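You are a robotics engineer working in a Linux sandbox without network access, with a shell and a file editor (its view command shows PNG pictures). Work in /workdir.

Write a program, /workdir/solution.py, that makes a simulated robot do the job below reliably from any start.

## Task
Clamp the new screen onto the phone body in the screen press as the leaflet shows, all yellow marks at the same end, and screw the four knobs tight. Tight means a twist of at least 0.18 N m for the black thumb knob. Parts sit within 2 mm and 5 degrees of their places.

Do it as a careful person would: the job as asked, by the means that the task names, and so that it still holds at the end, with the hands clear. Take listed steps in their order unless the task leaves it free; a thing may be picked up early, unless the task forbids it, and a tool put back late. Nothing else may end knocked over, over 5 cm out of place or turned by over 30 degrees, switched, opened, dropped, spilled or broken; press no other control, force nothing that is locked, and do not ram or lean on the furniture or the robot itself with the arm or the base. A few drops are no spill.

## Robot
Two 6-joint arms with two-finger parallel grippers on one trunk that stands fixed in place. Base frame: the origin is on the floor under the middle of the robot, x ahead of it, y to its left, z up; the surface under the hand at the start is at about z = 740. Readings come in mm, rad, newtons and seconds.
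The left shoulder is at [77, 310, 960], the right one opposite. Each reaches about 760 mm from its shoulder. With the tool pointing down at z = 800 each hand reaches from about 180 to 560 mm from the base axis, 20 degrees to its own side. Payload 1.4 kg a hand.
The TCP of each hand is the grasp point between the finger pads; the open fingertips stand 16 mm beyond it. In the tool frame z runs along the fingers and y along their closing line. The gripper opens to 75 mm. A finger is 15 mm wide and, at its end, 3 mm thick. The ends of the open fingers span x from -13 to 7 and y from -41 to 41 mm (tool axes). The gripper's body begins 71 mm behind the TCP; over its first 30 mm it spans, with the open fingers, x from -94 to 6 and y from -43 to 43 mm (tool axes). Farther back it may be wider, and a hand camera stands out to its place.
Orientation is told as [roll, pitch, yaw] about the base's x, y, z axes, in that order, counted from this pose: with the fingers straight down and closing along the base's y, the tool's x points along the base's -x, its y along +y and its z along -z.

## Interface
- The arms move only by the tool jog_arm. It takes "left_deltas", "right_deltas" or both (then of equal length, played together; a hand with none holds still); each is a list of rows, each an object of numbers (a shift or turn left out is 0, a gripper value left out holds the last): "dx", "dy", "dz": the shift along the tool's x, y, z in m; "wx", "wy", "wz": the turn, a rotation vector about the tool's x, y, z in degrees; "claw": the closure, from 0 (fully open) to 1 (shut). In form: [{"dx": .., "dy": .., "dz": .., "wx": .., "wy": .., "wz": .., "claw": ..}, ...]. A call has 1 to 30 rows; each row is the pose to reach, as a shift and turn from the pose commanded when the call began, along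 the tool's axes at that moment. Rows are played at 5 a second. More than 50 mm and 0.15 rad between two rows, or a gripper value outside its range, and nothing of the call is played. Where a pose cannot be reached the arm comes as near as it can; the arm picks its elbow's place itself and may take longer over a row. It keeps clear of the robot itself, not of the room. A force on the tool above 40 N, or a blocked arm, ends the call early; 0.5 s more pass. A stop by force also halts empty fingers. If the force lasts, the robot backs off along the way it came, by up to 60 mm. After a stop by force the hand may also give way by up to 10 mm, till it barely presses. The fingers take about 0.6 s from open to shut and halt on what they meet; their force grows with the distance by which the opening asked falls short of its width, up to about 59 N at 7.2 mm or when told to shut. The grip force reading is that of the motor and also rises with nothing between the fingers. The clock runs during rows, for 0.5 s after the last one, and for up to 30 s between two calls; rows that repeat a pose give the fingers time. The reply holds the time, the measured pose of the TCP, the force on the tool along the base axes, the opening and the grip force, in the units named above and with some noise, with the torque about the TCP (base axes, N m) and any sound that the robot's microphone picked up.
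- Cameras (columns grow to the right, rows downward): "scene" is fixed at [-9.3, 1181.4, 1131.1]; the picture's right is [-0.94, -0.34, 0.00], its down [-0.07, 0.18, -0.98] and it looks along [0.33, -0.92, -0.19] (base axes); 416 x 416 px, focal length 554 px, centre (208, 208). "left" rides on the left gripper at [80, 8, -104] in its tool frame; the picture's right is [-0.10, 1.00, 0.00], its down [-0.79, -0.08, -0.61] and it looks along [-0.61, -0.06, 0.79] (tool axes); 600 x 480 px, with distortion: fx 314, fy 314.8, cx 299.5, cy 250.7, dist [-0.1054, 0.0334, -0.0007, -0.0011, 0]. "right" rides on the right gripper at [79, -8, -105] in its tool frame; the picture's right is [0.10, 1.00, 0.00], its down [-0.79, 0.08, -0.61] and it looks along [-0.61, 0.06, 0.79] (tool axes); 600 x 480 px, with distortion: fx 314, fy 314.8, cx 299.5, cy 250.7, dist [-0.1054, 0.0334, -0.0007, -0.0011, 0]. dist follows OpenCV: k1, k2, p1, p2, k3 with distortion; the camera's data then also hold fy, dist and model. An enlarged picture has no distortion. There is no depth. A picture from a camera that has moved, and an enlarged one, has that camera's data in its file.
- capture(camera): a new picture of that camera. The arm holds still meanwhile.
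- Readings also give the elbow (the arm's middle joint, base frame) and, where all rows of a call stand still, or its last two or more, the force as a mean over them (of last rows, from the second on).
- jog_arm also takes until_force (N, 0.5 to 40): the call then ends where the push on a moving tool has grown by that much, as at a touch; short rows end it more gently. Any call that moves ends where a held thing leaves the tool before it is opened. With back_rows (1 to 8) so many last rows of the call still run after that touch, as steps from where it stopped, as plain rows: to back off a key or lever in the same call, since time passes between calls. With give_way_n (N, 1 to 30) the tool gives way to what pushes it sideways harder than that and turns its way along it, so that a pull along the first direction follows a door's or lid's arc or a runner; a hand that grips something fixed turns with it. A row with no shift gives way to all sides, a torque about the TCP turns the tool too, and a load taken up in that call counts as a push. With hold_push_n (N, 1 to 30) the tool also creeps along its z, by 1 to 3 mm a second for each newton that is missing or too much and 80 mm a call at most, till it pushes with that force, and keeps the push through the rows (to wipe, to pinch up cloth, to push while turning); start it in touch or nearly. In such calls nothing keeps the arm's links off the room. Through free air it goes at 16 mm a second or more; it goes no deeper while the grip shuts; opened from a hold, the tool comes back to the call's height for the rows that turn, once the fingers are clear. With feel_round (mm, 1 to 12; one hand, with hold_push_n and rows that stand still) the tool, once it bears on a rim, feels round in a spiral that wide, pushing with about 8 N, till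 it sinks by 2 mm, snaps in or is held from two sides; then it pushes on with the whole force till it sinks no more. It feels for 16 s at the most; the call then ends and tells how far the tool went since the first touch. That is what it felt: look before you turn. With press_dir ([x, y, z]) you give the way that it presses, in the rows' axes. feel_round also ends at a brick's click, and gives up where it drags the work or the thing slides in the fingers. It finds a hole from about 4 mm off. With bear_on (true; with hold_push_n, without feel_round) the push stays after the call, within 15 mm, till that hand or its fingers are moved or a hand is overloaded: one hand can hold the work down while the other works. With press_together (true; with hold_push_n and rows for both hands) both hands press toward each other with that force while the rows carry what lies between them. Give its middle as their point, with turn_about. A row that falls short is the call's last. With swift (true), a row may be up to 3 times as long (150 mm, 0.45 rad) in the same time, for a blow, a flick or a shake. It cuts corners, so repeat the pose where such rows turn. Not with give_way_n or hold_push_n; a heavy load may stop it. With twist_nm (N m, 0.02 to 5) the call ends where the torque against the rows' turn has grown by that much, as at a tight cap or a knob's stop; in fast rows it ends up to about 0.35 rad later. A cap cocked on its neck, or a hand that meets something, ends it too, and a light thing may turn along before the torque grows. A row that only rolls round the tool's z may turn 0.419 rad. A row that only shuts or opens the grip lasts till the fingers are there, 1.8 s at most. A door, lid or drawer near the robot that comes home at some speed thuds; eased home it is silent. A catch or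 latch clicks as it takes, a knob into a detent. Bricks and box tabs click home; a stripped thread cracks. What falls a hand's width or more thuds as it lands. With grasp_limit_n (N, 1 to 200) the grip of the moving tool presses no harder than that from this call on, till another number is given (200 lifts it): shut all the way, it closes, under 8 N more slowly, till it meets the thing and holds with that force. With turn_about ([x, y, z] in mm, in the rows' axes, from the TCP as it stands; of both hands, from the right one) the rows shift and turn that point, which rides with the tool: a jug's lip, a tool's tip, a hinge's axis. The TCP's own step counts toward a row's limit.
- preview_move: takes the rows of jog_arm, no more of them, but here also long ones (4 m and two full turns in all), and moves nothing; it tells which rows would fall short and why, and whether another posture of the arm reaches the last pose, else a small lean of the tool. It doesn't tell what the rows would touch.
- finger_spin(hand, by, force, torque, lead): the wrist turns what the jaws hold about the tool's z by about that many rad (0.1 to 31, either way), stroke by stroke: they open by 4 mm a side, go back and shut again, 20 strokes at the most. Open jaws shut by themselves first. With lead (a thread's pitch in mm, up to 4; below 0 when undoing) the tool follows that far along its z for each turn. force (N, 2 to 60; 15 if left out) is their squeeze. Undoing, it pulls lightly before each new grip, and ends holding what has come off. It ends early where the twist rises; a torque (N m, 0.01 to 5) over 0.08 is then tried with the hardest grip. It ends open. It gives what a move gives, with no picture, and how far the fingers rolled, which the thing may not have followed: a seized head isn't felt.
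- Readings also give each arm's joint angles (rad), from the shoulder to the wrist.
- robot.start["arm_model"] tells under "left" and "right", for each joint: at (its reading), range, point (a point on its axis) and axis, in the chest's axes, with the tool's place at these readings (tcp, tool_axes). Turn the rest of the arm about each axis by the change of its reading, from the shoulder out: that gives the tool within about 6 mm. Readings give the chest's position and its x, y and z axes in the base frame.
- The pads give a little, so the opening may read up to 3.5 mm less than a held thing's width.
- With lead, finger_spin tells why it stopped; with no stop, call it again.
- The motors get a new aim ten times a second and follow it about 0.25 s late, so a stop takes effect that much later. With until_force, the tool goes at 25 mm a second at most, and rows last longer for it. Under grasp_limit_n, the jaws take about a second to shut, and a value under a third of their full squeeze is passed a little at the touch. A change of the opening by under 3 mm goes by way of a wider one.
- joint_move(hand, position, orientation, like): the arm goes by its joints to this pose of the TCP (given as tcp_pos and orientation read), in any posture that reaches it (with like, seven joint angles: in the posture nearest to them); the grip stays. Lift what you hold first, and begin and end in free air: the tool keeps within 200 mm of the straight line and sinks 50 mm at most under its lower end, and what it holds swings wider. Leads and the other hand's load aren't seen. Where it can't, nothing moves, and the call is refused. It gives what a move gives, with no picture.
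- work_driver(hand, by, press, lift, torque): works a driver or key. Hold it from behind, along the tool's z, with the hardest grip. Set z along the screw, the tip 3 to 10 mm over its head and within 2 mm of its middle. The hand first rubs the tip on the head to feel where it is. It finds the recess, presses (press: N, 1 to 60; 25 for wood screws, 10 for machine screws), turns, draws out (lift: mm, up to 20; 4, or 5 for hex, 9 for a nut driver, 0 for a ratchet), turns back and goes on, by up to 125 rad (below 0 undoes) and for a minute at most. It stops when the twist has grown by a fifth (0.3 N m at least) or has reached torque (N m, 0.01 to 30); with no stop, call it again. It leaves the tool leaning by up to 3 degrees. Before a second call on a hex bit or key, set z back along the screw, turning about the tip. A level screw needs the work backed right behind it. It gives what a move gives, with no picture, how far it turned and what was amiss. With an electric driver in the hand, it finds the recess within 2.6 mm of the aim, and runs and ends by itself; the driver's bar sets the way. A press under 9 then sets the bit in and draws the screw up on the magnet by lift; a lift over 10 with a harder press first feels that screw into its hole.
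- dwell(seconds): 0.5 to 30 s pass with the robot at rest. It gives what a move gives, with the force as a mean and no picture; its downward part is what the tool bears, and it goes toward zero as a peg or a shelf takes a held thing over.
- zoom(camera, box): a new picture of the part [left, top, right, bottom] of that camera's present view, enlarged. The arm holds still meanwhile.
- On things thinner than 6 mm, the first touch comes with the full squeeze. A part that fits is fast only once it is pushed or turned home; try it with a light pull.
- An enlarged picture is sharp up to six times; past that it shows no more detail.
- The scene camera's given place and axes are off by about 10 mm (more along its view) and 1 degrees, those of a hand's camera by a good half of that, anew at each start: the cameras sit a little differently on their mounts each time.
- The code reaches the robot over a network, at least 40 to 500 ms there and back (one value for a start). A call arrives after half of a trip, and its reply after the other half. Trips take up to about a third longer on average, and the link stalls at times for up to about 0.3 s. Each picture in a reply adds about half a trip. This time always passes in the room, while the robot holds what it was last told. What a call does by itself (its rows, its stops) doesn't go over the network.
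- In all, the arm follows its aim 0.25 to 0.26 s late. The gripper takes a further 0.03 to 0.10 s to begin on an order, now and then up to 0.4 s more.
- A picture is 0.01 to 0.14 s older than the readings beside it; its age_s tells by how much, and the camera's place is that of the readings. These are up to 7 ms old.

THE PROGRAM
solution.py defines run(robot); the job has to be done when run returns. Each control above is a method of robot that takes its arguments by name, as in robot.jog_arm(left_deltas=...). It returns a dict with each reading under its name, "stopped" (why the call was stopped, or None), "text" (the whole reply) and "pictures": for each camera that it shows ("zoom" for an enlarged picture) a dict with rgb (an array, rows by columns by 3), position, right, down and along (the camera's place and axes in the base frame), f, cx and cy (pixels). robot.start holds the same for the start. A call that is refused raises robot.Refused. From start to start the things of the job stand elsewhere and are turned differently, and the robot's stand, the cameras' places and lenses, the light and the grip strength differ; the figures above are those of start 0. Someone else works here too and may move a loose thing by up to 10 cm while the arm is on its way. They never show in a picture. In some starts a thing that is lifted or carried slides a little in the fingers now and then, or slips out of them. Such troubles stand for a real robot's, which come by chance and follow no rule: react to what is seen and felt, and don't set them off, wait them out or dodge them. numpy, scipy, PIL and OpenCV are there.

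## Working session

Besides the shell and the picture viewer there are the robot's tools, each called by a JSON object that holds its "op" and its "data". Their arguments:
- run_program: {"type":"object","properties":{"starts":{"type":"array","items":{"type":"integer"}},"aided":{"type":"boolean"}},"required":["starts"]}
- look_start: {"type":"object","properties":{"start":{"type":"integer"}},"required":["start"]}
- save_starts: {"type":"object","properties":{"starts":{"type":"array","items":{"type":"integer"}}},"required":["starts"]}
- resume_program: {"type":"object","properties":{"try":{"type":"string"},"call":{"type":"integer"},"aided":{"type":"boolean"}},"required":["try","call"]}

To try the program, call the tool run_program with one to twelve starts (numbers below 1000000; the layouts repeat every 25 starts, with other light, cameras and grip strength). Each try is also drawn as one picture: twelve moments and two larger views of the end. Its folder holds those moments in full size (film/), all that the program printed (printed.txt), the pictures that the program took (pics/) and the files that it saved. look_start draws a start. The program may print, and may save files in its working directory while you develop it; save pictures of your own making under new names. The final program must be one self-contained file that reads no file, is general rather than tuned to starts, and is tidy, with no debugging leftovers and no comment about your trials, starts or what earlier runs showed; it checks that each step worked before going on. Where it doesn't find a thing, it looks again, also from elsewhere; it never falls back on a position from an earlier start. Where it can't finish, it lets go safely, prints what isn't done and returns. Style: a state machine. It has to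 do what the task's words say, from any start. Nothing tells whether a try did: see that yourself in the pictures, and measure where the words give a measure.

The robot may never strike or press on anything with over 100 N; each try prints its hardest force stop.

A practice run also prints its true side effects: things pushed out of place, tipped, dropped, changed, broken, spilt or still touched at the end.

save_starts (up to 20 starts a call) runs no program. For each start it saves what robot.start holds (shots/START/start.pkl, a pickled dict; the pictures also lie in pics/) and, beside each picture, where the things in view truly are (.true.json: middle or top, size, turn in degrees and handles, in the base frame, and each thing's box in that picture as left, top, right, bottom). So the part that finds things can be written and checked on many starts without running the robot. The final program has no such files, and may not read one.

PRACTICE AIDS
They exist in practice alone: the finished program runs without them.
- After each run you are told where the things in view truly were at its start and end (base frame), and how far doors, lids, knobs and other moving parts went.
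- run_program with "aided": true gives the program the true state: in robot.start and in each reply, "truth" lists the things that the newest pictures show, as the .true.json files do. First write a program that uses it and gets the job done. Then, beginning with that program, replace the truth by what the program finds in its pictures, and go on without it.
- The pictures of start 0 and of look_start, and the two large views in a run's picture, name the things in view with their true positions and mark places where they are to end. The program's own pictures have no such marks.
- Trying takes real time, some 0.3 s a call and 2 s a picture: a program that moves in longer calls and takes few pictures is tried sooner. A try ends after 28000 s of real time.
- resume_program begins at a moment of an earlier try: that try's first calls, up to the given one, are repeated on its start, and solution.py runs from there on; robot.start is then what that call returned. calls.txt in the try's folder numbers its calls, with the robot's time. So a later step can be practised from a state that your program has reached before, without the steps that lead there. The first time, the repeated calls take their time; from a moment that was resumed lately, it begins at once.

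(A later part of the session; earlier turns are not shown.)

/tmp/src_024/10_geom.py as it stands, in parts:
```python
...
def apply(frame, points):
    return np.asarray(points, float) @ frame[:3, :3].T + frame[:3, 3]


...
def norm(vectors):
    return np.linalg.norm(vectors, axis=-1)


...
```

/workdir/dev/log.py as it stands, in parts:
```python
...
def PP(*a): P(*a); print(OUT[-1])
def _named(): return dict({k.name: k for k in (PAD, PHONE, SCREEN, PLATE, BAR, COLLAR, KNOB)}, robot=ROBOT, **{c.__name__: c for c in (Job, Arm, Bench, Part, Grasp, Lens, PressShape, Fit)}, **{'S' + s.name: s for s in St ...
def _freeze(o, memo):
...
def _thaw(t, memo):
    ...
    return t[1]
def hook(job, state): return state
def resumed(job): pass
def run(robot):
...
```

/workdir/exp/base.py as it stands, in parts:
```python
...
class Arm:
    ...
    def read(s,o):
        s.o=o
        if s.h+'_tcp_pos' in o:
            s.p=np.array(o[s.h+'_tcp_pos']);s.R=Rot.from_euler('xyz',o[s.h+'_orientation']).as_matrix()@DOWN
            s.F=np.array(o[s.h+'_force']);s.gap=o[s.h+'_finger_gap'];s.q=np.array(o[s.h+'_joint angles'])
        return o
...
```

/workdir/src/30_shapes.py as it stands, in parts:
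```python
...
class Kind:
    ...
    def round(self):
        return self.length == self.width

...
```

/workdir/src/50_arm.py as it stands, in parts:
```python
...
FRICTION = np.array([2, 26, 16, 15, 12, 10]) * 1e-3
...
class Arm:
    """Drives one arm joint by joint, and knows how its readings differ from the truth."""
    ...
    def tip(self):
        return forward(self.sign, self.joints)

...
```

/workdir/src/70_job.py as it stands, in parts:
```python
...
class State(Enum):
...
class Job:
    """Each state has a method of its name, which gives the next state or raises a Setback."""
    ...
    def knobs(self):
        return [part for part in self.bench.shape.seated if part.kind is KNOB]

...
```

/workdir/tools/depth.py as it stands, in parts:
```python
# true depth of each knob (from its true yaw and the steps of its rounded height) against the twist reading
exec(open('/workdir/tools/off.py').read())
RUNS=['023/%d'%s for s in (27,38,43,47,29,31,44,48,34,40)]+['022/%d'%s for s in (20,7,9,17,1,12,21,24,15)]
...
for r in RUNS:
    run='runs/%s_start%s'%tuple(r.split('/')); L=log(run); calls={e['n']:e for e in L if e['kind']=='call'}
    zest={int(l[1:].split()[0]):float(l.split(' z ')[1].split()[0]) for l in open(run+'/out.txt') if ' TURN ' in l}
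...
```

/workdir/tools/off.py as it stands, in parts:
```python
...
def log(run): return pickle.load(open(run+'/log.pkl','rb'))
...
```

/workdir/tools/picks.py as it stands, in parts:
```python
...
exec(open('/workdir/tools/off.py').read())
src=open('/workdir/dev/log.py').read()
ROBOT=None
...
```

```bash
cd /workdir && cat > /tmp/stub.py <<'E'
exec(open('/workdir/tools/off.py').read())
src=open('/workdir/dev/log.py').read()
ROBOT=None
exec(src[src.index('def _named'):src.index('def hook')]); _NAMED=_named()
def go(r,slip):
    L=log('runs/%s_start%s'%tuple(r.split('/')))
    e=[e for e in L if e['kind']=='state' and e['name']=='TIGHTEN'][0]
    job=_thaw(e['job'],{}); seq=[]
    stops={k:z for k,z in zip(job.knobs,(41.2,41.3,41.45,41.15))}
    def send(s,commands,gap=None,**o):
        s.command=np.array(commands[-1]); d=s.command-s.angles; s.angles=s.command-np.clip(d,-FRICTION,FRICTION)*0
        if gap is not None: s.gap=max(gap,25.0)
        k=min(job.knobs,key=lambda k:norm(apply(job.bench.press,k.middle)-s.tip[:3,3])); d=k.frame[2,3]-stops[k]
        s.torque=np.array([0,0,slip if d<0 else max(0.085,0.52-0.8*d) if slip>.1 else slip]); s.time+=1
    Arm.send=send; Arm.anchor=lambda s:None; Arm.look=lambda s,*a,**k:None; Job.sight_press=lambda s,v:None; Job.sight_seated=lambda s,p,v:True
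    g=Job.go_to_knob
    job.go_to_knob=lambda k:(seq.append(job.knobs.index(k)),g(job,k))[1]
    job.calibrate=lambda:State.CHOOSE
    G=run.__globals__; J=G['Job']; G['Job']=lambda r:job
    t=time.time(); run(None); G['Job']=J
    print(r,''.join(map(str,seq)),len(seq),[round(k.frame[2,3]-stops[k],2) for k in job.knobs],round(time.time()-t))
go('024/50',0.8); go('024/53',0.45)
E
timeout 200 python3 /tmp/stub.py
```

```text
Done: the screen is clamped, and the knobs are tightened with 0.71, 0.71, 0.71, 0.71 N m.
024/50 32101032101321032101321030 26 [np.float64(-0.13), np.float64(-0.09), np.float64(-0.12), np.float64(-0.13)] 5
Done: the screen is clamped, and the knobs are tightened with 0.40, 0.40, 0.42, 0.42 N m.
024/53 21301032110321013210130213102130103 35 [np.float64(-0.41), np.float64(-0.41), np.float64(-0.43), np.float64(-0.44)] 5
```

{"op": "run_program", "data": {"starts": [70,67]}}

```text
start 70: the program ran to its end; ended at 28 s after 15 calls; force stops 0; side effects: none; picture: runs/025_start70/film.png
truly, at the start (base frame, mm): red silicone pad middle [650.0, 280.0, 757.0], turned -90.0 degrees; purple phone body middle [650.0, 378.0, 758.0], turned -90.0 degrees; new black screen middle [650.0, 20.0, 756.0], turned -90.0 degrees; padded press plate middle [650.0, -78.0, 760.0], turned -90.0 degrees; blue clamp bar middle [423.0, 269.0, 749.0], turned 67.0 degrees; blue clamp bar middle [481.0, 434.0, 753.0], turned 163.0 degrees; white nylon collar middle [503.0, -188.0, 744.0], turned 25.0 degrees; white nylon collar middle [460.0, -152.0, 752.0], turned 107.0 degrees; white nylon collar middle [461.0, -201.0, 744.0], turned -143.0 degrees; white nylon collar middle [527.0, 56.0, 752.0], turned 53.0 degrees; black thumb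 knob middle [329.0, 143.0, 747.0], turned -66.0 degrees; black thumb knob middle [481.0, 24.0, 755.0], turned -95.0 degrees; black thumb knob middle [490.0, -76.0, 755.0], turned -90.0 degrees; black thumb knob middle [382.0, -142.0, 747.0], turned -51.0 degrees
truly, at the end (base frame, mm): red silicone pad middle [650.0, 280.0, 757.0], turned -90.0 degrees; purple phone body middle [650.0, 378.0, 758.0], turned -90.0 degrees; new black screen middle [650.0, 20.0, 756.0], turned -90.0 degrees; padded press plate middle [650.0, -78.0, 760.0], turned -90.0 degrees; blue clamp bar middle [423.0, 269.0, 749.0], turned 67.0 degrees; blue clamp bar middle [481.0, 434.0, 753.0], turned 163.0 degrees; white nylon collar middle [503.0, -188.0, 744.0], turned 25.0 degrees; white nylon collar middle [460.0, -152.0, 752.0], turned 107.0 degrees; white nylon collar middle [461.0, -201.0, 744.0], turned -143.0 degrees; white nylon collar middle [527.0, 56.0, 752.0], turned 53.0 degrees; black thumb knob middle [329.0, 143.0, 747.0], turned -66.0 degrees; black thumb knob middle [481.0, 24.0, 755.0], turned -95.0 degrees; black thumb knob middle [490.0, -76.0, 755.0], turned -90.0 degrees; black thumb knob middle [382.0, -142.0, 747.0], turned -51.0 degrees; screen press base middle [588.0, 150.0, 779.0], turned -90.0 degrees; beige work board middle [588.0, 150.0, 747.0], turned -90.0 degrees
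ok [ 0.  0.  0.  0. -0.  0.] [-0.2  0.1 -0.2] 0.7 0.0
ok [-1. -0. -0. -1. -0.  0.] [ 0.2 -0.5  0.3] 0.8 0.0
ok [-1.  0. -0. -0.  0. -0.] [-0.1 -0.6  0. ] 0.7 0.0
ok [-0. -0.  0.  0. -0. -0.] [-0.1 -0.2  0.1] 0.7 0.0
ok [-0. -1.  0. -0. -0. -0.] [-0.1 -0.2  0.2] 0.8 0.0
ok [ 1.  0. -1.  1. -0. -1.] [-0.   0.3  0. ] 0.8 0.0
ok [ 1. -1. -0.  0.  0. -0.] [0.1 0.6 0.3] 0.8 0.0

start 67: the program ran to its end; ended at 33 s after 15 calls; force stops 0; side effects: none; picture: runs/025_start67/film.png
truly, at the start (base frame, mm): red silicone pad middle [600.0, 180.0, 757.0], turned -90.0 degrees; purple phone body middle [600.0, 278.0, 758.0], turned -90.0 degrees; new black screen middle [600.0, -80.0, 756.0], turned -90.0 degrees; padded press plate middle [600.0, -178.0, 760.0], turned -90.0 degrees; blue clamp bar middle [329.0, 163.0, 745.0], turned 179.0 degrees; blue clamp bar middle [358.0, 65.0, 750.0], turned 169.0 degrees; white nylon collar middle [374.0, -11.0, 744.0], turned 57.0 degrees; white nylon collar middle [302.0, -109.0, 744.0], turned 80.0 degrees; white nylon collar middle [535.0, -363.0, 744.0], turned 113.0 degrees; white nylon collar middle [473.0, -289.0, 744.0], turned 67.0 degrees; black thumb knob middle [480.0, -78.0, 755.0], turned -123.0 degrees; black thumb knob middle [353.0, -111.0, 747.0], turned -152.0 degrees; black thumb knob middle [473.0, -191.0, 755.0], turned 132.0 degrees; black thumb knob middle [393.0, -302.0, 747.0], turned 135.0 degrees; screen press base middle [538.0, 50.0, 779.0], turned -90.0 degrees; beige work board middle [538.0, 50.0, 747.0], turned -90.0 degrees
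truly, at the end (base frame, mm): red silicone pad middle [600.0, 180.0, 757.0], turned -90.0 degrees; purple phone body middle [600.0, 278.0, 758.0], turned -90.0 degrees; new black screen middle [600.0, -80.0, 756.0], turned -90.0 degrees; padded press plate middle [600.0, -178.0, 760.0], turned -90.0 degrees; blue clamp bar middle [329.0, 163.0, 745.0], turned 179.0 degrees; blue clamp bar middle [358.0, 65.0, 750.0], turned 169.0 degrees; white nylon collar middle [374.0, -11.0, 744.0], turned 57.0 degrees; white nylon collar middle [302.0, -109.0, 744.0], turned 80.0 degrees; white nylon collar middle [535.0, -363.0, 744.0], turned 113.0 degrees; white nylon collar middle [473.0, -289.0, 744.0], turned 67.0 degrees; black thumb knob middle [480.0, -78.0, 755.0], turned -123.0 degrees; black thumb knob middle [353.0, -111.0, 747.0], turned -152.0 degrees; black thumb knob middle [473.0, -191.0, 755.0], turned 132.0 degrees; black thumb knob middle [393.0, -302.0, 747.0], turned 135.0 degrees; screen press base middle [538.0, 50.0, 779.0], turned -90.0 degrees; beige work board middle [538.0, 50.0, 747.0], turned -90.0 degrees
ok [-1. -0.  1. -1. -0. -0.] [-0.1 -0.3 -0.1] 1.2 0.0
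ok [-1. -1.  2. -1.  0.  0.] [-0.3 -0.7  0.1] 1.3 0.0
ok [-1. -0. -0. -0. -1.  1.] [-0.2 -0.6  0.2] 1.2 0.0
ok [ 1.  0. -1.  1.  0.  0.] [0.2 0.6 0. ] 1.3 0.0
ok [ 0. -1.  2. -2.  0.  0.] [-0.   0.1 -0.1] 1.2 0.0
ok [ 1. -2.  4. -1.  0. -0.] [0.2 0.8 0.1] 1.2 0.0
ok [ 1.  1. -1.  1.  1. -2.] [ 0.1  0.3 -0. ] 1.1 0.0
```

```bash
cd /workdir && cat src/*.py > solution.py && python3 -m py_compile solution.py && python3 tools/lint.py | grep -v "unused local"; cp -r src /tmp/src_026; cp solution.py /tmp/solution_026.py; grep -n "open(\|truth\|pickle" solution.py
```

```text
unused globals []
unused methods []
unknown attrs ['CELL', 'CORNER', 'SIZE']
long lines 0 lines 1995
840:    """Drives one arm joint by joint, and knows how its readings differ from the truth."""
```

{"op": "run_program", "data": {"starts": [76,77,79,81,82,84,87,90,94,96,97,98]}}

```text
start 76: the program ran to its end; ended at 2392 s after 1254 calls; force stops 0; side effects: none; picture: runs/026_start76/film.png
truly, at the start (base frame, mm): red silicone pad middle [600.0, 230.0, 757.0], turned -90.0 degrees; purple phone body middle [600.0, 328.0, 758.0], turned -90.0 degrees; new black screen middle [600.0, -30.0, 756.0], turned -90.0 degrees; padded press plate middle [600.0, -128.0, 760.0], turned -90.0 degrees; blue clamp bar middle [253.0, 208.0, 745.0], turned -142.0 degrees; blue clamp bar middle [435.0, 340.0, 753.0], turned 95.0 degrees; white nylon collar middle [502.0, 226.0, 752.0], turned -162.0 degrees; white nylon collar middle [499.0, -122.0, 752.0], turned -143.0 degrees; white nylon collar middle [654.0, -243.0, 744.0], turned -30.0 degrees; white nylon collar middle [543.0, -193.0, 752.0], turned 169.0 degrees; black thumb knob middle [373.0, 67.0, 747.0], turned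 101.0 degrees; black thumb knob middle [360.0, 18.0, 747.0], turned -62.0 degrees; black thumb knob middle [332.0, -72.0, 747.0], turned 150.0 degrees; black thumb knob middle [355.0, -169.0, 747.0], turned 66.0 degrees; screen press base middle [538.0, 100.0, 779.0], turned -90.0 degrees; beige work board middle [538.0, 100.0, 747.0], turned -90.0 degrees
truly, at the end (base frame, mm): red silicone pad middle [537.0, 100.0, 762.0], turned -90.0 degrees; purple phone body middle [537.0, 100.0, 768.0], turned -90.0 degrees; new black screen middle [537.0, 100.0, 772.0], turned -90.0 degrees; padded press plate middle [538.0, 100.0, 778.0], turned 90.0 degrees; blue clamp bar middle [570.0, 100.0, 788.0], turned -90.0 degrees; blue clamp bar middle [505.0, 100.0, 788.0], turned -90.0 degrees; white nylon collar middle [570.0, 147.0, 797.0], turned -169.0 degrees; white nylon collar middle [505.0, 53.0, 797.0], turned -133.0 degrees; white nylon collar middle [505.0, 147.0, 797.0], turned 1.0 degrees; white nylon collar middle [570.0, 53.0, 797.0], turned 170.0 degrees; black thumb knob middle [571.0, 147.0, 809.0], turned -5.0 degrees; black thumb knob middle [505.0, 147.0, 809.0], turned -176.0 degrees; black thumb knob middle [570.0, 53.0, 809.0], turned 76.0 degrees; black thumb knob middle [504.0, 53.0, 809.0], turned -28.0 degrees; screen press base middle [537.0, 100.0, 779.0], turned -90.0 degrees; beige work board middle [538.0, 100.0, 747.0], turned -90.0 degrees
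pick: the clamp bar is no longer where it was
Done: the screen is clamped, and the knobs are tightened with 0.85, 0.91, 0.59, 0.62 N m.

start 77: the program ran to its end; ended at 2892 s after 1379 calls; force stops 0; side effects: none; picture: runs/026_start77/film.png
truly, at the start (base frame, mm): red silicone pad middle [600.0, 230.0, 757.0], turned -90.0 degrees; purple phone body middle [600.0, 328.0, 758.0], turned -90.0 degrees; new black screen middle [600.0, -30.0, 756.0], turned -90.0 degrees; padded press plate middle [600.0, -128.0, 760.0], turned -90.0 degrees; blue clamp bar middle [340.0, -49.0, 745.0], turned 52.0 degrees; blue clamp bar middle [457.0, 247.0, 753.0], turned -76.0 degrees; white nylon collar middle [341.0, -239.0, 744.0], turned -95.0 degrees; white nylon collar middle [346.0, 95.0, 744.0], turned 124.0 degrees; white nylon collar middle [462.0, -240.0, 744.0], turned 74.0 degrees; black thumb knob middle [440.0, -12.0, 755.0], turned -90.0 degrees; black thumb knob middle [460.0, -61.0, 755.0], turned 176.0 degrees; black thumb knob middle [389.0, -127.0, 752.0], turned 109.0 degrees; black thumb knob middle [337.0, -169.0, 747.0], turned -115.0 degrees; screen press base middle [538.0, 100.0, 779.0], turned -90.0 degrees; beige work board middle [538.0, 100.0, 747.0], turned -90.0 degrees
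truly, at the end (base frame, mm): red silicone pad middle [538.0, 100.0, 762.0], turned -90.0 degrees; purple phone body middle [538.0, 100.0, 768.0], turned -91.0 degrees; new black screen middle [538.0, 100.0, 772.0], turned -90.0 degrees; padded press plate middle [538.0, 100.0, 779.0], turned 90.0 degrees; blue clamp bar middle [505.0, 100.0, 788.0], turned 90.0 degrees; blue clamp bar middle [570.0, 100.0, 788.0], turned -90.0 degrees; white nylon collar middle [505.0, 53.0, 797.0], turned -64.0 degrees; white nylon collar middle [506.0, 147.0, 797.0], turned 136.0 degrees; white nylon collar middle [570.0, 53.0, 797.0], turned 39.0 degrees; white nylon collar middle [571.0, 147.0, 797.0], turned 94.0 degrees; black thumb knob middle [571.0, 53.0, 809.0], turned 179.0 degrees; black thumb knob middle [571.0, 147.0, 809.0], turned 95.0 degrees; black thumb knob middle [505.0, 147.0, 809.0], turned -34.0 degrees; black thumb knob middle [505.0, 53.0, 809.0], turned 141.0 degrees; screen press base middle [538.0, 100.0, 779.0], turned -90.0 degrees; beige work board middle [538.0, 100.0, 747.0], turned -90.0 degrees
pick: the knob is no longer where it was
pick: the knob is no longer where it was
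pick: the knob is no longer where it was
pick: the knob is no longer where it was
Done: the screen is clamped, and the knobs are tightened with 0.99, 0.93, 0.98, 0.96 N m.

start 79: the program ran to its end; ended at 2484 s after 1255 calls; force stops 0; side effects: none; picture: runs/026_start79/film.png
truly, at the start (base frame, mm): red silicone pad middle [600.0, 230.0, 757.0], turned -90.0 degrees; purple phone body middle [600.0, 328.0, 758.0], turned -90.0 degrees; new black screen middle [600.0, -30.0, 756.0], turned -90.0 degrees; padded press plate middle [600.0, -128.0, 760.0], turned -90.0 degrees; blue clamp bar middle [315.0, 65.0, 745.0], turned -59.0 degrees; blue clamp bar middle [299.0, 342.0, 745.0], turned 46.0 degrees; white nylon collar middle [323.0, -232.0, 744.0], turned -82.0 degrees; white nylon collar middle [525.0, -286.0, 744.0], turned 117.0 degrees; white nylon collar middle [340.0, -107.0, 744.0], turned -38.0 degrees; white nylon collar middle [494.0, -238.0, 744.0], turned 84.0 degrees; black thumb knob middle [414.0, 36.0, 755.0], turned 76.0 degrees; black thumb knob middle [485.0, -64.0, 755.0], turned -62.0 degrees; black thumb knob middle [424.0, -113.0, 755.0], turned 104.0 degrees; black thumb knob middle [456.0, -168.0, 755.0], turned -40.0 degrees; screen press base middle [538.0, 100.0, 779.0], turned -90.0 degrees; beige work board middle [538.0, 100.0, 747.0], turned -90.0 degrees
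truly, at the end (base frame, mm): red silicone pad middle [537.0, 100.0, 762.0], turned -90.0 degrees; purple phone body middle [537.0, 100.0, 768.0], turned -90.0 degrees; new black screen middle [537.0, 100.0, 772.0], turned -90.0 degrees; padded press plate middle [538.0, 100.0, 779.0], turned 90.0 degrees; blue clamp bar middle [570.0, 100.0, 788.0], turned -90.0 degrees; blue clamp bar middle [505.0, 99.0, 788.0], turned -90.0 degrees; white nylon collar middle [505.0, 147.0, 797.0], turned -44.0 degrees; white nylon collar middle [570.0, 53.0, 797.0], turned 127.0 degrees; white nylon collar middle [504.0, 53.0, 797.0], turned 138.0 degrees; black thumb knob middle [505.0, 147.0, 809.0], turned -36.0 degrees; black thumb knob middle [571.0, 147.0, 809.0], turned -136.0 degrees; black thumb knob middle [504.0, 53.0, 809.0], turned -24.0 degrees; black thumb knob middle [570.0, 53.0, 809.0], turned -134.0 degrees; screen press base middle [537.0, 100.0, 779.0], turned -90.0 degrees; beige work board middle [538.0, 100.0, 747.0], turned -90.0 degrees
Done: the screen is clamped, and the knobs are tightened with 0.80, 0.87, 0.81, 0.99 N m.

start 81: the program ran to its end; ended at 2511 s after 1305 calls; force stops 0; side effects: none; picture: runs/026_start81/film.png
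truly, at the start (base frame, mm): red silicone pad middle [600.0, 230.0, 757.0], turned -90.0 degrees; purple phone body middle [600.0, 328.0, 758.0], turned -90.0 degrees; new black screen middle [600.0, -30.0, 756.0], turned -90.0 degrees; padded press plate middle [600.0, -128.0, 760.0], turned -90.0 degrees; blue clamp bar middle [329.0, 298.0, 745.0], turned -157.0 degrees; blue clamp bar middle [466.0, 390.0, 753.0], turned -63.0 degrees; white nylon collar middle [407.0, -211.0, 752.0], turned 112.0 degrees; white nylon collar middle [527.0, -232.0, 744.0], turned -176.0 degrees; white nylon collar middle [356.0, 107.0, 744.0], turned -120.0 degrees; white nylon collar middle [389.0, -140.0, 744.0], turned 24.0 degrees; black thumb knob middle [440.0, -12.0, 755.0], turned -90.0 degrees; black thumb knob middle [488.0, -99.0, 755.0], turned 59.0 degrees; black thumb knob middle [440.0, -126.0, 755.0], turned -90.0 degrees; black thumb knob middle [526.0, -284.0, 747.0], turned 58.0 degrees; screen press base middle [538.0, 100.0, 779.0], turned -90.0 degrees; beige work board middle [538.0, 100.0, 747.0], turned -90.0 degrees
truly, at the end (base frame, mm): red silicone pad middle [537.0, 100.0, 762.0], turned -90.0 degrees; purple phone body middle [537.0, 100.0, 768.0], turned -90.0 degrees; new black screen middle [537.0, 101.0, 772.0], turned -90.0 degrees; padded press plate middle [538.0, 100.0, 779.0], turned 90.0 degrees; blue clamp bar middle [570.0, 101.0, 788.0], turned -90.0 degrees; blue clamp bar middle [505.0, 101.0, 788.0], turned -90.0 degrees; white nylon collar middle [505.0, 54.0, 797.0], turned 139.0 degrees; white nylon collar middle [570.0, 147.0, 797.0], turned -82.0 degrees; white nylon collar middle [505.0, 147.0, 797.0], turned -111.0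 degrees; white nylon collar middle [570.0, 54.0, 797.0], turned 0.0 degrees; black thumb knob middle [504.0, 54.0, 809.0], turned -178.0 degrees; black thumb knob middle [570.0, 147.0, 809.0], turned -15.0 degrees; black thumb knob middle [570.0, 53.0, 809.0], turned -175.0 degrees; black thumb knob middle [504.0, 148.0, 809.0], turned -17.0 degrees; screen press base middle [537.0, 101.0, 779.0], turned -90.0 degrees; beige work board middle [538.0, 100.0, 747.0], turned -90.0 degrees
verify: the clamp bar does not sit in its place
Done: the screen is clamped, and the knobs are tightened with 1.11, 0.83, 0.90, 0.98 N m.

start 82: the program ran to its end; ended at 2569 s after 1339 calls; force stops 0; side effects: none; picture: runs/026_start82/film.png
truly, at the start (base frame, mm): red silicone pad middle [600.0, 230.0, 757.0], turned -90.0 degrees; purple phone body middle [600.0, 328.0, 758.0], turned -90.0 degrees; new black screen middle [600.0, -30.0, 756.0], turned -90.0 degrees; padded press plate middle [600.0, -128.0, 760.0], turned -90.0 degrees; blue clamp bar middle [370.0, 192.0, 750.0], turned -139.0 degrees; blue clamp bar middle [334.0, 62.0, 745.0], turned -113.0 degrees; white nylon collar middle [389.0, 279.0, 744.0], turned -25.0 degrees; white nylon collar middle [320.0, -218.0, 744.0], turned 76.0 degrees; white nylon collar middle [578.0, -198.0, 752.0], turned 34.0 degrees; white nylon collar middle [489.0, -262.0, 744.0], turned -166.0 degrees; black thumb knob middle [440.0, -12.0, 755.0], turned -90.0 degrees; black thumb knob middle [395.0, -82.0, 751.0], turned -35.0 degrees; black thumb knob middle [456.0, -131.0, 755.0], turned 139.0 degrees; black thumb knob middle [435.0, -239.0, 747.0], turned 133.0 degrees; screen press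 base middle [538.0, 100.0, 779.0], turned -90.0 degrees; beige work board middle [538.0, 100.0, 747.0], turned -90.0 degrees
truly, at the end (base frame, mm): red silicone pad middle [538.0, 100.0, 762.0], turned -90.0 degrees; purple phone body middle [538.0, 100.0, 768.0], turned -91.0 degrees; new black screen middle [538.0, 100.0, 772.0], turned -90.0 degrees; padded press plate middle [538.0, 100.0, 779.0], turned 90.0 degrees; blue clamp bar middle [505.0, 100.0, 788.0], turned 90.0 degrees; blue clamp bar middle [570.0, 101.0, 788.0], turned -90.0 degrees; white nylon collar middle [570.0, 54.0, 797.0], turned -50.0 degrees; white nylon collar middle [505.0, 53.0, 797.0], turned 106.0 degrees; white nylon collar middle [505.0, 147.0, 797.0], turned -38.0 degrees; white nylon collar middle [570.0, 147.0, 797.0], turned -132.0 degrees; black thumb knob middle [571.0, 147.0, 809.0], turned -156.0 degrees; black thumb knob middle [504.0, 53.0, 809.0], turned -133.0 degrees; black thumb knob middle [570.0, 53.0, 809.0], turned 24.0 degrees; black thumb knob middle [505.0, 147.0, 809.0], turned 114.0 degrees
pick: the collar is no longer where it was
Done: the screen is clamped, and the knobs are tightened with 0.56, 0.86, 0.68, 0.70 N m.

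start 84: the program ran to its end; ended at 2712 s after 1290 calls; force stops 0; side effects: none; picture: runs/026_start84/film.png
truly, at the start (base frame, mm): red silicone pad middle [600.0, 230.0, 757.0], turned -90.0 degrees; purple phone body middle [600.0, 328.0, 758.0], turned -90.0 degrees; new black screen middle [600.0, -30.0, 756.0], turned -90.0 degrees; padded press plate middle [600.0, -128.0, 760.0], turned -90.0 degrees; blue clamp bar middle [335.0, 232.0, 745.0], turned -13.0 degrees; blue clamp bar middle [392.0, 366.0, 750.0], turned 101.0 degrees; white nylon collar middle [391.0, 137.0, 744.0], turned -128.0 degrees; white nylon collar middle [500.0, -231.0, 747.0], turned 177.0 degrees; white nylon collar middle [462.0, -313.0, 744.0], turned 36.0 degrees; white nylon collar middle [479.0, -47.0, 752.0], turned -55.0 degrees; black thumb knob middle [315.0, -59.0, 747.0], turned -9.0 degrees; black thumb knob middle [467.0, -93.0, 755.0], turned -110.0 degrees; black thumb knob middle [234.0, -23.0, 747.0], turned 106.0 degrees; black thumb knob middle [433.0, -258.0, 747.0], turned 38.0 degrees; screen press base middle [538.0, 100.0, 779.0], turned -90.0 degrees; beige work board middle [538.0, 100.0, 747.0], turned -90.0 degrees
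truly, at the end (base frame, mm): red silicone pad middle [538.0, 100.0, 762.0], turned -90.0 degrees; purple phone body middle [538.0, 100.0, 768.0], turned -90.0 degrees; new black screen middle [538.0, 100.0, 772.0], turned -91.0 degrees; padded press plate middle [538.0, 100.0, 778.0], turned 90.0 degrees; blue clamp bar middle [570.0, 101.0, 788.0], turned 90.0 degrees; blue clamp bar middle [505.0, 100.0, 788.0], turned -90.0 degrees; white nylon collar middle [570.0, 54.0, 797.0], turned -159.0 degrees; white nylon collar middle [506.0, 148.0, 797.0], turned 36.0 degrees; white nylon collar middle [571.0, 147.0, 797.0], turned 51.0 degrees; white nylon collar middle [505.0, 53.0, 797.0], turned -43.0 degrees; black thumb knob middle [571.0, 53.0, 809.0], turned -148.0 degrees; black thumb knob middle [571.0, 147.0, 809.0], turned -169.0 degrees; black thumb knob middle [505.0, 148.0, 809.0], turned -24.0 degrees; black thumb knob middle [505.0, 54.0, 809.0], turned -53.0 degrees; screen press base middle [538.0, 101.0, 779.0], turned -90.0 degrees
Done: the screen is clamped, and the knobs are tightened with 0.86, 0.69, 0.88, 0.74 N m.

start 87: the program ran to its end; ended at 2402 s after 1236 calls; force stops 0; side effects: none; picture: runs/026_start87/film.png
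truly, at the start (base frame, mm): red silicone pad middle [600.0, 230.0, 757.0], turned -90.0 degrees; purple phone body middle [600.0, 328.0, 758.0], turned -90.0 degrees; new black screen middle [600.0, -30.0, 756.0], turned -90.0 degrees; padded press plate middle [600.0, -128.0, 760.0], turned -90.0 degrees; blue clamp bar middle [495.0, 339.0, 753.0], turned -95.0 degrees; blue clamp bar middle [410.0, 288.0, 753.0], turned 117.0 degrees; white nylon collar middle [429.0, -34.0, 752.0], turned 131.0 degrees; white nylon collar middle [412.0, 47.0, 752.0], turned 0.0 degrees; white nylon collar middle [549.0, -213.0, 752.0], turned -5.0 degrees; white nylon collar middle [337.0, -201.0, 744.0], turned -85.0 degrees; black thumb knob middle [356.0, -7.0, 747.0], turned -65.0 degrees; black thumb knob middle [304.0, -14.0, 747.0], turned -87.0 degrees; black thumb knob middle [326.0, -87.0, 747.0], turned -174.0 degrees; black thumb knob middle [385.0, -137.0, 752.0], turned -113.0 degrees; screen press base middle [538.0, 100.0, 779.0], turned -90.0 degrees
truly, at the end (base frame, mm): red silicone pad middle [537.0, 101.0, 762.0], turned -90.0 degrees; purple phone body middle [538.0, 101.0, 768.0], turned -90.0 degrees; new black screen middle [538.0, 100.0, 772.0], turned -90.0 degrees; padded press plate middle [538.0, 101.0, 779.0], turned 90.0 degrees; blue clamp bar middle [505.0, 101.0, 788.0], turned 90.0 degrees; blue clamp bar middle [570.0, 101.0, 788.0], turned 90.0 degrees; white nylon collar middle [570.0, 54.0, 797.0], turned 144.0 degrees; white nylon collar middle [571.0, 148.0, 797.0], turned -24.0 degrees; white nylon collar middle [506.0, 147.0, 797.0], turned 17.0 degrees; white nylon collar middle [505.0, 54.0, 797.0], turned -54.0 degrees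; black thumb knob middle [570.0, 54.0, 809.0], turned -149.0 degrees; black thumb knob middle [504.0, 54.0, 809.0], turned 174.0 degrees; black thumb knob middle [571.0, 148.0, 809.0], turned 115.0 degrees; black thumb knob middle [505.0, 148.0, 809.0], turned 71.0 degrees; screen press base middle [538.0, 101.0, 779.0], turned -90.0 degrees; beige work board middle [538.0, 100.0, 747.0], turned -90.0 degrees
insert: the left arm stopped: stopped in row 9 (left hand): the held thing left the tool; the commanded pose is now the measured one
pick: the collar is no longer where it was
Done: the screen is clamped, and the knobs are tightened with 1.01, 0.98, 0.69, 1.00 N m.

start 90: the program ran to its end; ended at 2378 s after 1185 calls; force stops 0; side effects: none; picture: runs/026_start90/film.png
truly, at the start (base frame, mm): red silicone pad middle [600.0, 230.0, 757.0], turned -90.0 degrees; purple phone body middle [600.0, 328.0, 758.0], turned -90.0 degrees; new black screen middle [600.0, -30.0, 756.0], turned -90.0 degrees; padded press plate middle [600.0, -128.0, 760.0], turned -90.0 degrees; blue clamp bar middle [319.0, 185.0, 745.0], turned -42.0 degrees; blue clamp bar middle [464.0, 349.0, 753.0], turned 37.0 degrees; white nylon collar middle [480.0, -56.0, 752.0], turned 143.0 degrees; white nylon collar middle [446.0, 192.0, 752.0], turned 77.0 degrees; white nylon collar middle [668.0, 147.0, 752.0], turned -135.0 degrees; white nylon collar middle [312.0, -184.0, 744.0], turned 103.0 degrees; black thumb knob middle [294.0, 102.0, 747.0], turned -92.0 degrees; black thumb knob middle [312.0, -15.0, 747.0], turned -18.0 degrees; black thumb knob middle [418.0, -122.0, 755.0], turned 67.0 degrees; black thumb knob middle [458.0, -229.0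, 749.0], turned -5.0 degrees; screen press base middle [538.0, 100.0, 779.0], turned -90.0 degrees; beige work board middle [538.0, 100.0, 747.0], turned -90.0 degrees
truly, at the end (base frame, mm): red silicone pad middle [538.0, 100.0, 762.0], turned -91.0 degrees; purple phone body middle [538.0, 100.0, 768.0], turned -90.0 degrees; new black screen middle [538.0, 100.0, 772.0], turned -90.0 degrees; padded press plate middle [538.0, 100.0, 779.0], turned 90.0 degrees; blue clamp bar middle [505.0, 100.0, 788.0], turned -90.0 degrees; blue clamp bar middle [570.0, 100.0, 788.0], turned -90.0 degrees; white nylon collar middle [505.0, 53.0, 797.0], turned 157.0 degrees; white nylon collar middle [571.0, 53.0, 797.0], turned 64.0 degrees; white nylon collar middle [505.0, 146.0, 797.0], turned -132.0 degrees; white nylon collar middle [571.0, 147.0, 797.0], turned 142.0 degrees; black thumb knob middle [504.0, 53.0, 809.0], turned -161.0 degrees; black thumb knob middle [505.0, 147.0, 809.0], turned -71.0 degrees; black thumb knob middle [571.0, 147.0, 809.0], turned -57.0 degrees; black thumb knob middle [570.0, 53.0, 809.0], turned -70.0 degrees; screen press base middle [538.0, 100.0, 779.0], turned -90.0 degrees; beige work board middle [538.0, 100.0, 747.0], turned -90.0 degrees
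tighten: the left arm stopped: stopped in row 1 (left hand): the held thing left the tool; the commanded pose is now the measured one
Done: the screen is clamped, and the knobs are tightened with 0.94, 0.99, 0.94, 0.88 N m.

start 94: the program ran to its end; ended at 2504 s after 1194 calls; force stops 0; side effects: none; picture: runs/026_start94/film.png
truly, at the start (base frame, mm): red silicone pad middle [600.0, 230.0, 757.0], turned -90.0 degrees; purple phone body middle [600.0, 328.0, 758.0], turned -90.0 degrees; new black screen middle [600.0, -30.0, 756.0], turned -90.0 degrees; padded press plate middle [600.0, -128.0, 760.0], turned -90.0 degrees; blue clamp bar middle [279.0, 223.0, 745.0], turned -78.0 degrees; blue clamp bar middle [647.0, 394.0, 753.0], turned -170.0 degrees; white nylon collar middle [348.0, -232.0, 744.0], turned 60.0 degrees; white nylon collar middle [430.0, -253.0, 744.0], turned -119.0 degrees; white nylon collar middle [388.0, 130.0, 744.0], turned -70.0 degrees; white nylon collar middle [374.0, -64.0, 744.0], turned 119.0 degrees; black thumb knob middle [423.0, 52.0, 755.0], turned -4.0 degrees; black thumb knob middle [429.0, -44.0, 755.0], turned -60.0 degrees; black thumb knob middle [462.0, -141.0, 755.0], turned 7.0 degrees; black thumb knob middle [316.0, -164.0, 747.0], turned 62.0 degrees; screen press base middle [538.0, 100.0, 779.0], turned -90.0 degrees; beige work board middle [538.0, 100.0, 747.0], turned -90.0 degrees
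truly, at the end (base frame, mm): red silicone pad middle [538.0, 100.0, 762.0], turned -91.0 degrees; purple phone body middle [538.0, 100.0, 768.0], turned -90.0 degrees; new black screen middle [538.0, 100.0, 772.0], turned -90.0 degrees; padded press plate middle [538.0, 100.0, 779.0], turned 90.0 degrees; blue clamp bar middle [505.0, 100.0, 788.0], turned -90.0 degrees; blue clamp bar middle [570.0, 100.0, 788.0], turned 90.0 degrees; white nylon collar middle [506.0, 147.0, 797.0], turned 93.0 degrees; white nylon collar middle [570.0, 147.0, 797.0], turned -88.0 degrees; white nylon collar middle [505.0, 53.0, 797.0], turned -101.0 degrees; white nylon collar middle [570.0, 53.0, 797.0], turned 135.0 degrees; black thumb knob middle [504.0, 53.0, 809.0], turned -145.0 degrees; black thumb knob middle [570.0, 53.0, 809.0], turned -147.0 degrees; black thumb knob middle [571.0, 147.0, 809.0], turned -71.0 degrees; black thumb knob middle [505.0, 147.0, 809.0], turned -8.0 degrees; screen press base middle [538.0, 100.0, 779.0], turned -90.0 degrees; beige work board middle [538.0, 100.0, 747.0], turned -90.0 degrees
Done: the screen is clamped, and the knobs are tightened with 0.75, 0.77, 0.76, 0.71 N m.

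start 96: the program ran to its end; ended at 2707 s after 1254 calls; force stops 0; side effects: none; picture: runs/026_start96/film.png
truly, at the start (base frame, mm): red silicone pad middle [600.0, 230.0, 757.0], turned -90.0 degrees; purple phone body middle [600.0, 328.0, 758.0], turned -90.0 degrees; new black screen middle [600.0, -30.0, 756.0], turned -90.0 degrees; padded press plate middle [600.0, -128.0, 760.0], turned -90.0 degrees; blue clamp bar middle [412.0, 354.0, 753.0], turned 8.0 degrees; blue clamp bar middle [371.0, 167.0, 750.0], turned -39.0 degrees; white nylon collar middle [376.0, 36.0, 744.0], turned -169.0 degrees; white nylon collar middle [474.0, 187.0, 752.0], turned 72.0 degrees; white nylon collar middle [415.0, -259.0, 744.0], turned -147.0 degrees; white nylon collar middle [240.0, -93.0, 744.0], turned -15.0 degrees; black thumb knob middle [394.0, -50.0, 749.0], turned 128.0 degrees; black thumb knob middle [303.0, -31.0, 747.0], turned -2.0 degrees; black thumb knob middle [443.0, -110.0, 755.0], turned -92.0 degrees; black thumb knob middle [414.0, -185.0, 755.0], turned 90.0 degrees; screen press base middle [538.0, 100.0, 779.0], turned -90.0 degrees; beige work board middle [538.0, 100.0, 747.0], turned -90.0 degrees
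truly, at the end (base frame, mm): red silicone pad middle [537.0, 101.0, 762.0], turned -91.0 degrees; purple phone body middle [537.0, 101.0, 767.0], turned -91.0 degrees; new black screen middle [537.0, 100.0, 772.0], turned -91.0 degrees; padded press plate middle [537.0, 100.0, 778.0], turned 89.0 degrees; blue clamp bar middle [504.0, 101.0, 788.0], turned -91.0 degrees; blue clamp bar middle [569.0, 100.0, 788.0], turned -91.0 degrees; white nylon collar middle [571.0, 147.0, 797.0], turned -178.0 degrees; white nylon collar middle [502.0, 55.0, 797.0], turned 27.0 degrees; white nylon collar middle [505.0, 148.0, 797.0], turned -137.0 degrees; white nylon collar middle [568.0, 53.0, 797.0], turned 106.0 degrees; black thumb knob middle [505.0, 148.0, 809.0], turned 70.0 degrees; black thumb knob middle [571.0, 147.0, 809.0], turned -141.0 degrees; black thumb knob middle [569.0, 53.0, 809.0], turned 147.0 degrees; black thumb knob middle [503.0, 54.0, 809.0], turned 19.0 degrees; screen press base middle [537.0, 101.0, 779.0], turned -91.0 degrees
pick: the collar is no longer where it was
Done: the screen is clamped, and the knobs are tightened with 0.52, 0.93, 0.69, 0.94 N m.

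start 97: the program ran to its end; ended at 1224 s after 719 calls; force stops 0; side effects: none; picture: runs/026_start97/film.png
truly, at the start (base frame, mm): red silicone pad middle [600.0, 280.0, 757.0], turned -90.0 degrees; purple phone body middle [600.0, 378.0, 758.0], turned -90.0 degrees; new black screen middle [600.0, 20.0, 756.0], turned -90.0 degrees; padded press plate middle [600.0, -78.0, 760.0], turned -90.0 degrees; blue clamp bar middle [362.0, 182.0, 750.0], turned -10.0 degrees; blue clamp bar middle [396.0, 303.0, 752.0], turned -61.0 degrees; white nylon collar middle [307.0, -57.0, 744.0], turned 158.0 degrees; white nylon collar middle [335.0, 86.0, 744.0], turned 161.0 degrees; white nylon collar middle [390.0, -117.0, 744.0], turned 35.0 degrees; white nylon collar middle [342.0, 22.0, 744.0], turned -25.0 degrees; black thumb knob middle [382.0, 25.0, 747.0], turned 179.0 degrees; black thumb knob middle [394.0, -41.0, 749.0], turned 6.0 degrees; black thumb knob middle [440.0, -76.0, 755.0], turned -90.0 degrees; black thumb knob middle [426.0, -237.0, 747.0], turned -110.0 degrees; screen press base middle [538.0, 150.0, 779.0], turned -90.0 degrees; beige work board middle [538.0, 150.0, 747.0], turned -90.0 degrees
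truly, at the end (base frame, mm): red silicone pad middle [538.0, 150.0, 762.0], turned -90.0 degrees; purple phone body middle [538.0, 150.0, 768.0], turned -90.0 degrees; new black screen middle [538.0, 150.0, 773.0], turned -90.0 degrees; padded press plate middle [538.0, 150.0, 779.0], turned 90.0 degrees; blue clamp bar middle [505.0, 151.0, 789.0], turned -89.0 degrees; blue clamp bar middle [571.0, 150.0, 789.0], turned -90.0 degrees; white nylon collar middle [201.0, 43.0, 744.0], turned -85.0 degrees; white nylon collar middle [506.0, 103.0, 798.0], turned 173.0 degrees; white nylon collar middle [571.0, 104.0, 798.0], turned 14.0 degrees; white nylon collar middle [571.0, 196.0, 798.0], turned -39.0 degrees; black thumb knob middle [382.0, 25.0, 747.0], turned 179.0 degrees; black thumb knob middle [394.0, -41.0, 749.0], turned 6.0 degrees; black thumb knob middle [440.0, -76.0, 755.0], turned -90.0 degrees; black thumb knob middle [426.0, -237.0, 747.0], turned -110.0 degrees; screen press base middle [538.0, 150.0, 779.0], turned -90.0 degrees; beige work board middle [538.0, 150.0, 747.0], turned -90.0 degrees
insert: the left arm stopped: stopped in row 6 (left hand): the held thing left the tool; the commanded pose is now the measured one
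measure: the left arm stopped: out of reach
measure: the left arm stopped: out of reach
measure: the left arm stopped: out of reach
measure: the left arm stopped: out of reach
measure: the left arm stopped: out of reach
measure: the left arm stopped: out of reach
measure: the left arm stopped: out of reach
measure: the left arm stopped: out of reach
measure: the left arm stopped: out of reach
measure: the left arm stopped: out of reach
measure: the left arm stopped: out of reach
measure: the left arm stopped: out of reach
measure: the left arm stopped: out of reach
measure: the left arm stopped: out of reach
measure: the left arm stopped: out of reach
measure: the left arm stopped: out of reach
measure: the left arm stopped: out of reach
measure: the left arm stopped: out of reach
measure: the left arm stopped: out of reach
measure: the left arm stopped: out of reach
measure: the left arm stopped: out of reach
measure: the left arm stopped: out of reach
measure: the left arm stopped: out of reach
measure: the left arm stopped: out of reach
measure: the left arm stopped: out of reach
measure: the left arm stopped: out of reach
measure: the left arm stopped: out of reach
measure: the left arm stopped: out of reach
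measure: the left arm stopped: out of reach
measure: the left arm stopped: out of reach
measure: the left arm stopped: out of reach
measure: the left arm stopped: out of reach
measure: the left arm stopped: out of reach
measure: the left arm stopped: out of reach
measure: the left arm stopped: out of reach
measure: the left arm stopped: out of reach
measure: the left arm stopped: out of reach
measure: the left arm stopped: out of reach
measure: the left arm stopped: out of reach
measure: the left arm stopped: out of reach
Not done: collar not in the press; knob not in the press; knob not in the press; knob not in the press; knob not in the press

start 98: the program ran to its end; ended at 2258 s after 1165 calls; force stops 0; side effects: none; picture: runs/026_start98/film.png
truly, at the start (base frame, mm): red silicone pad middle [600.0, 230.0, 757.0], turned -90.0 degrees; purple phone body middle [600.0, 328.0, 758.0], turned -90.0 degrees; new black screen middle [600.0, -30.0, 756.0], turned -90.0 degrees; padded press plate middle [600.0, -128.0, 760.0], turned -90.0 degrees; blue clamp bar middle [493.0, 280.0, 753.0], turned -90.0 degrees; blue clamp bar middle [355.0, 206.0, 749.0], turned 173.0 degrees; white nylon collar middle [417.0, 36.0, 752.0], turned 75.0 degrees; white nylon collar middle [336.0, -33.0, 744.0], turned -107.0 degrees; white nylon collar middle [414.0, -239.0, 744.0], turned 138.0 degrees; white nylon collar middle [395.0, 81.0, 744.0], turned -96.0 degrees; black thumb knob middle [479.0, -16.0, 755.0], turned 140.0 degrees; black thumb knob middle [347.0, -79.0, 747.0], turned 133.0 degrees; black thumb knob middle [347.0, -158.0, 747.0], turned 103.0 degrees; black thumb knob middle [461.0, -206.0, 755.0], turned -52.0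 degrees; screen press base middle [538.0, 100.0, 779.0], turned -90.0 degrees; beige work board middle [538.0, 100.0, 747.0], turned -90.0 degrees
truly, at the end (base frame, mm): red silicone pad middle [538.0, 100.0, 762.0], turned -90.0 degrees; purple phone body middle [538.0, 100.0, 768.0], turned -90.0 degrees; new black screen middle [538.0, 100.0, 772.0], turned -90.0 degrees; padded press plate middle [538.0, 100.0, 778.0], turned 90.0 degrees; blue clamp bar middle [505.0, 101.0, 788.0], turned -90.0 degrees; blue clamp bar middle [571.0, 101.0, 788.0], turned -90.0 degrees; white nylon collar middle [571.0, 54.0, 797.0], turned 82.0 degrees; white nylon collar middle [572.0, 148.0, 797.0], turned -67.0 degrees; white nylon collar middle [506.0, 53.0, 797.0], turned 168.0 degrees; white nylon collar middle [506.0, 147.0, 797.0], turned -119.0 degrees; black thumb knob middle [571.0, 147.0, 809.0], turned 72.0 degrees; black thumb knob middle [505.0, 147.0, 809.0], turned 42.0 degrees; black thumb knob middle [505.0, 53.0, 809.0], turned 0.0 degrees; black thumb knob middle [571.0, 53.0, 809.0], turned -143.0 degrees; screen press base middle [538.0, 100.0, 779.0], turned -90.0 degrees; beige work board middle [538.0, 100.0, 747.0], turned -90.0 degrees
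Done: the screen is clamped, and the knobs are tightened with 0.91, 0.98, 0.91, 0.94 N m.
```

```bash
cd /workdir && cmp solution.py /tmp/solution_026.py && echo same; ls runs/026_start97; ls runs/026_start97/pics | wc -l; head -c 600 runs/026_start97/calls.txt; echo; grep -n -i "reach\|left the\|stopp" runs/026_start97/calls.txt | head -5 | cut -c1-300; cat src/20_kin.py
```

```text
same
calls.txt
film
film.png
pics
printed.txt
solution.py
440
1 0.8 s joint_move
2 3.5 s jog_arm
3 4.3 s joint_move
4 7.6 s jog_arm
5 9.3 s jog_arm
6 9.4 s zoom
7 11.3 s jog_arm
8 11.5 s zoom
9 13.5 s jog_arm
10 13.6 s zoom
11 15.6 s jog_arm
12 15.7 s zoom
13 17.7 s jog_arm
14 17.8 s zoom
15 21.3 s jog_arm
16 21.4 s capture
17 27.0 s jog_arm
18 27.1 s zoom
19 29.9 s jog_arm
20 30.1 s zoom
21 32.9 s jog_arm
22 33.1 s zoom
23 36.0 s jog_arm
24 36.1 s zoom
25 39.2 s jog_arm
26 39.3 s zoom
27 42.5 s jog_arm
28 42.6 s zoom
29 46.0 s jog_arm
30 46.2 s zoom
31 49.1 s jog_arm
32 49.3 s zoom
33 54.0 s jog_arm
34 55.7 s jog_arm
35 55.8 s zoom
36 57.7 s jog_arm
37 
# ---------------------------------------------------------------- the arm's build

SHOULDER_X, SHOULDER_Y, SHOULDER_Z, SHOULDER_OUT = 60.0, 300.0, 960.0, 20.0
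UPPER_ARM, FOREARM, WRIST_LINK = 264.0, np.array([245.0, 0.0, 60.0]), 74.0
TIP_IN_TOOL = np.array([5.0, 0.0, 16.0])          # midway between the fingertips
TIP_FROM_WRIST = TIP_IN_TOOL + [44.0, 0.0, 166.3]
LONGEST_REACH = 511.0
JOINT_LOW = np.array([-2.0, -1.2, 0.25, -1.42, -1.42, -1.96])
JOINT_HIGH = np.array([2.0, 1.95, 2.75, 1.42, 1.42, 1.96])
TRUNK_X, SLAB_X, SLAB_Z = 140.0, 178.0, 875.0     # the hand has to stay ahead of the trunk and of the slab under the arms
FULL_GAP = 75.0
HEEL = np.array([-18.0, 0.0, -3.0])               # the far corner of a finger's end, from its tip
WEDGE_LEAN = 18 * DEG                             # at this lean a finger's wedge points straight down


def forward(sign, joints):
    """The pose of the fingertips (tool axes) of the left (sign 1) or right (-1) arm."""
    turn = rot(EZ * joints[0])
    point = np.array([SHOULDER_X, sign * SHOULDER_Y, SHOULDER_Z]) + turn @ EX * SHOULDER_OUT
    for angle, link in ((joints[1], EZ * UPPER_ARM), (joints[2] - np.pi / 2, FOREARM), (joints[3], EX * WRIST_LINK)):
        turn = turn @ rot(EY * angle)
        point = point + turn @ link
    turn = turn @ rot(EZ * joints[4]) @ rot(EX * joints[5]) @ rot(EY * np.pi / 2)
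    return pose(point + turn @ TIP_FROM_WRIST, turn)


def joints_for(sign, tip):
    """The joint angles that put the fingertips at this pose, or None if it is out of reach."""
    wrist = apply(tip, -TIP_FROM_WRIST) - [SHOULDER_X, sign * SHOULDER_Y, SHOULDER_Z]
    swing = heading(wrist)
    out, across, fingers = toward(swing), toward(swing + np.pi / 2), tip[:3, 2]
    pitch = np.arctan2(-fingers[2], fingers @ out)
    ahead = wrist @ out - SHOULDER_OUT - WRIST_LINK * np.cos(pitch)
    up = wrist[2] + WRIST_LINK * np.sin(pitch)
    reach, fore = np.hypot(ahead, up), norm(FOREARM)
    if not 100 < reach < LONGEST_REACH or trunk_room(tip) < 0:
        return None
    at_shoulder = np.arccos((UPPER_ARM ** 2 + reach ** 2 - fore ** 2) / (2 * UPPER_ARM * reach))
    at_elbow = np.arccos((UPPER_ARM ** 2 + fore ** 2 - reach ** 2) / (2 * UPPER_ARM * fore))
    shoulder = np.pi / 2 - np.arctan2(up, ahead) - at_shoulder
    elbow = np.pi - at_elbow + np.arctan2(FOREARM[2], FOREARM[0])
    unrolled = np.cross(across, np.cos(pitch) * out - np.sin(pitch) * EZ)
    roll = np.arctan2(np.cross(unrolled, tip[:3, 0]) @ fingers, unrolled @ tip[:3, 0])
    joints = np.array([swing, shoulder, elbow, pitch - shoulder - elbow + np.pi / 2, np.arcsin(fingers @ across), roll])
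    return joints if np.all((joints > JOINT_LOW) & (joints < JOINT_HIGH)) else None


def bearing(sign, point):
    return heading(point - np.array([SHOULDER_X, sign * SHOULDER_Y, 0]))


def swing_slope(sign, point):
    """How far a point moves outward for each mm that the shoulder lifts it."""
    out = (point - [SHOULDER_X, sign * SHOULDER_Y, 0]) * [1, 1, 0]
    return out * (SHOULDER_Z - point[2]) / (norm(out) * (norm(out) - SHOULDER_OUT))


def nearest_joints(sign, tip, point, most_tilt):
    """The joints for a pose that may be tilted about a point to bring it within reach, and that tilt."""
    axis = toward(bearing(sign, point) - np.pi / 2)
    for tilt in np.arange(0, most_tilt + 1e-6, DEG):
        joints = joints_for(sign, turned_about(tip, point, axis * tilt))
        if joints is not None:
            return joints, tilt
    return None, most_tilt


def strain(joints):
    """How near the joints are to the ends of their ranges or the arm to being stretched out."""
    room = np.r_[joints - JOINT_LOW, JOINT_HIGH - joints]
    return float(np.sum(np.maximum(1 - room / 0.3, 0) ** 2) + 4 * max(1.1 - joints[2], 0) ** 2)


def jacobian(sign, joints, point=(0, 0, 0)):
    here = forward(sign, joints) @ pose(point)
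    return np.array([difference(forward(sign, joints + 1e-5 * step) @ pose(point), here) / 1e-5 for step in np.eye(6)]).T


@lru_cache(maxsize=None)
def hand_corners(gap):
    """The corners of both fingers, the gripper's body and the camera, from the fingertips in tool axes."""
    sections = ((0, -3, 3), (HEEL[2], HEEL[0], 3.5), (-24, -20, 7), (-74, -52, 26))      # z, far edge's x, thickness
    pieces = [[(x, side * (gap / 2 + y), z) for z, back, thick in pair for x in (back, 2) for y in (0, thick)]
              for side in (-1, 1) for pair in zip(sections, sections[1:])]
    pieces.append([(x, y, z) for z, x, y in product((-80, -150), (-99, 4), (-58, 58))])
    pieces.append([(x, y, z) for x, z in ((4, -121), (75, -106), (90, -121), (75, -136)) for y in (-22, 22)])
    return np.array(pieces, float)


@lru_cache(maxsize=None)
def hand_solids(gap):
    return [Solid.around(corners) for corners in hand_corners(gap)]


def trunk_room(tip):
    corners = apply(tip, hand_corners(0)[-2:])
    return (corners[..., 0] - np.where(corners[..., 2] < SLAB_Z, SLAB_X, TRUNK_X)).min()


def rightmost(tip, joints):
    """The least y of the hand and of the wrist's motors."""
    motors = apply(tip, -TIP_FROM_WRIST) + 65 * toward(joints[0])
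    return min(motors[1] - 50, apply(tip, hand_corners(FULL_GAP))[..., 1].min())
```

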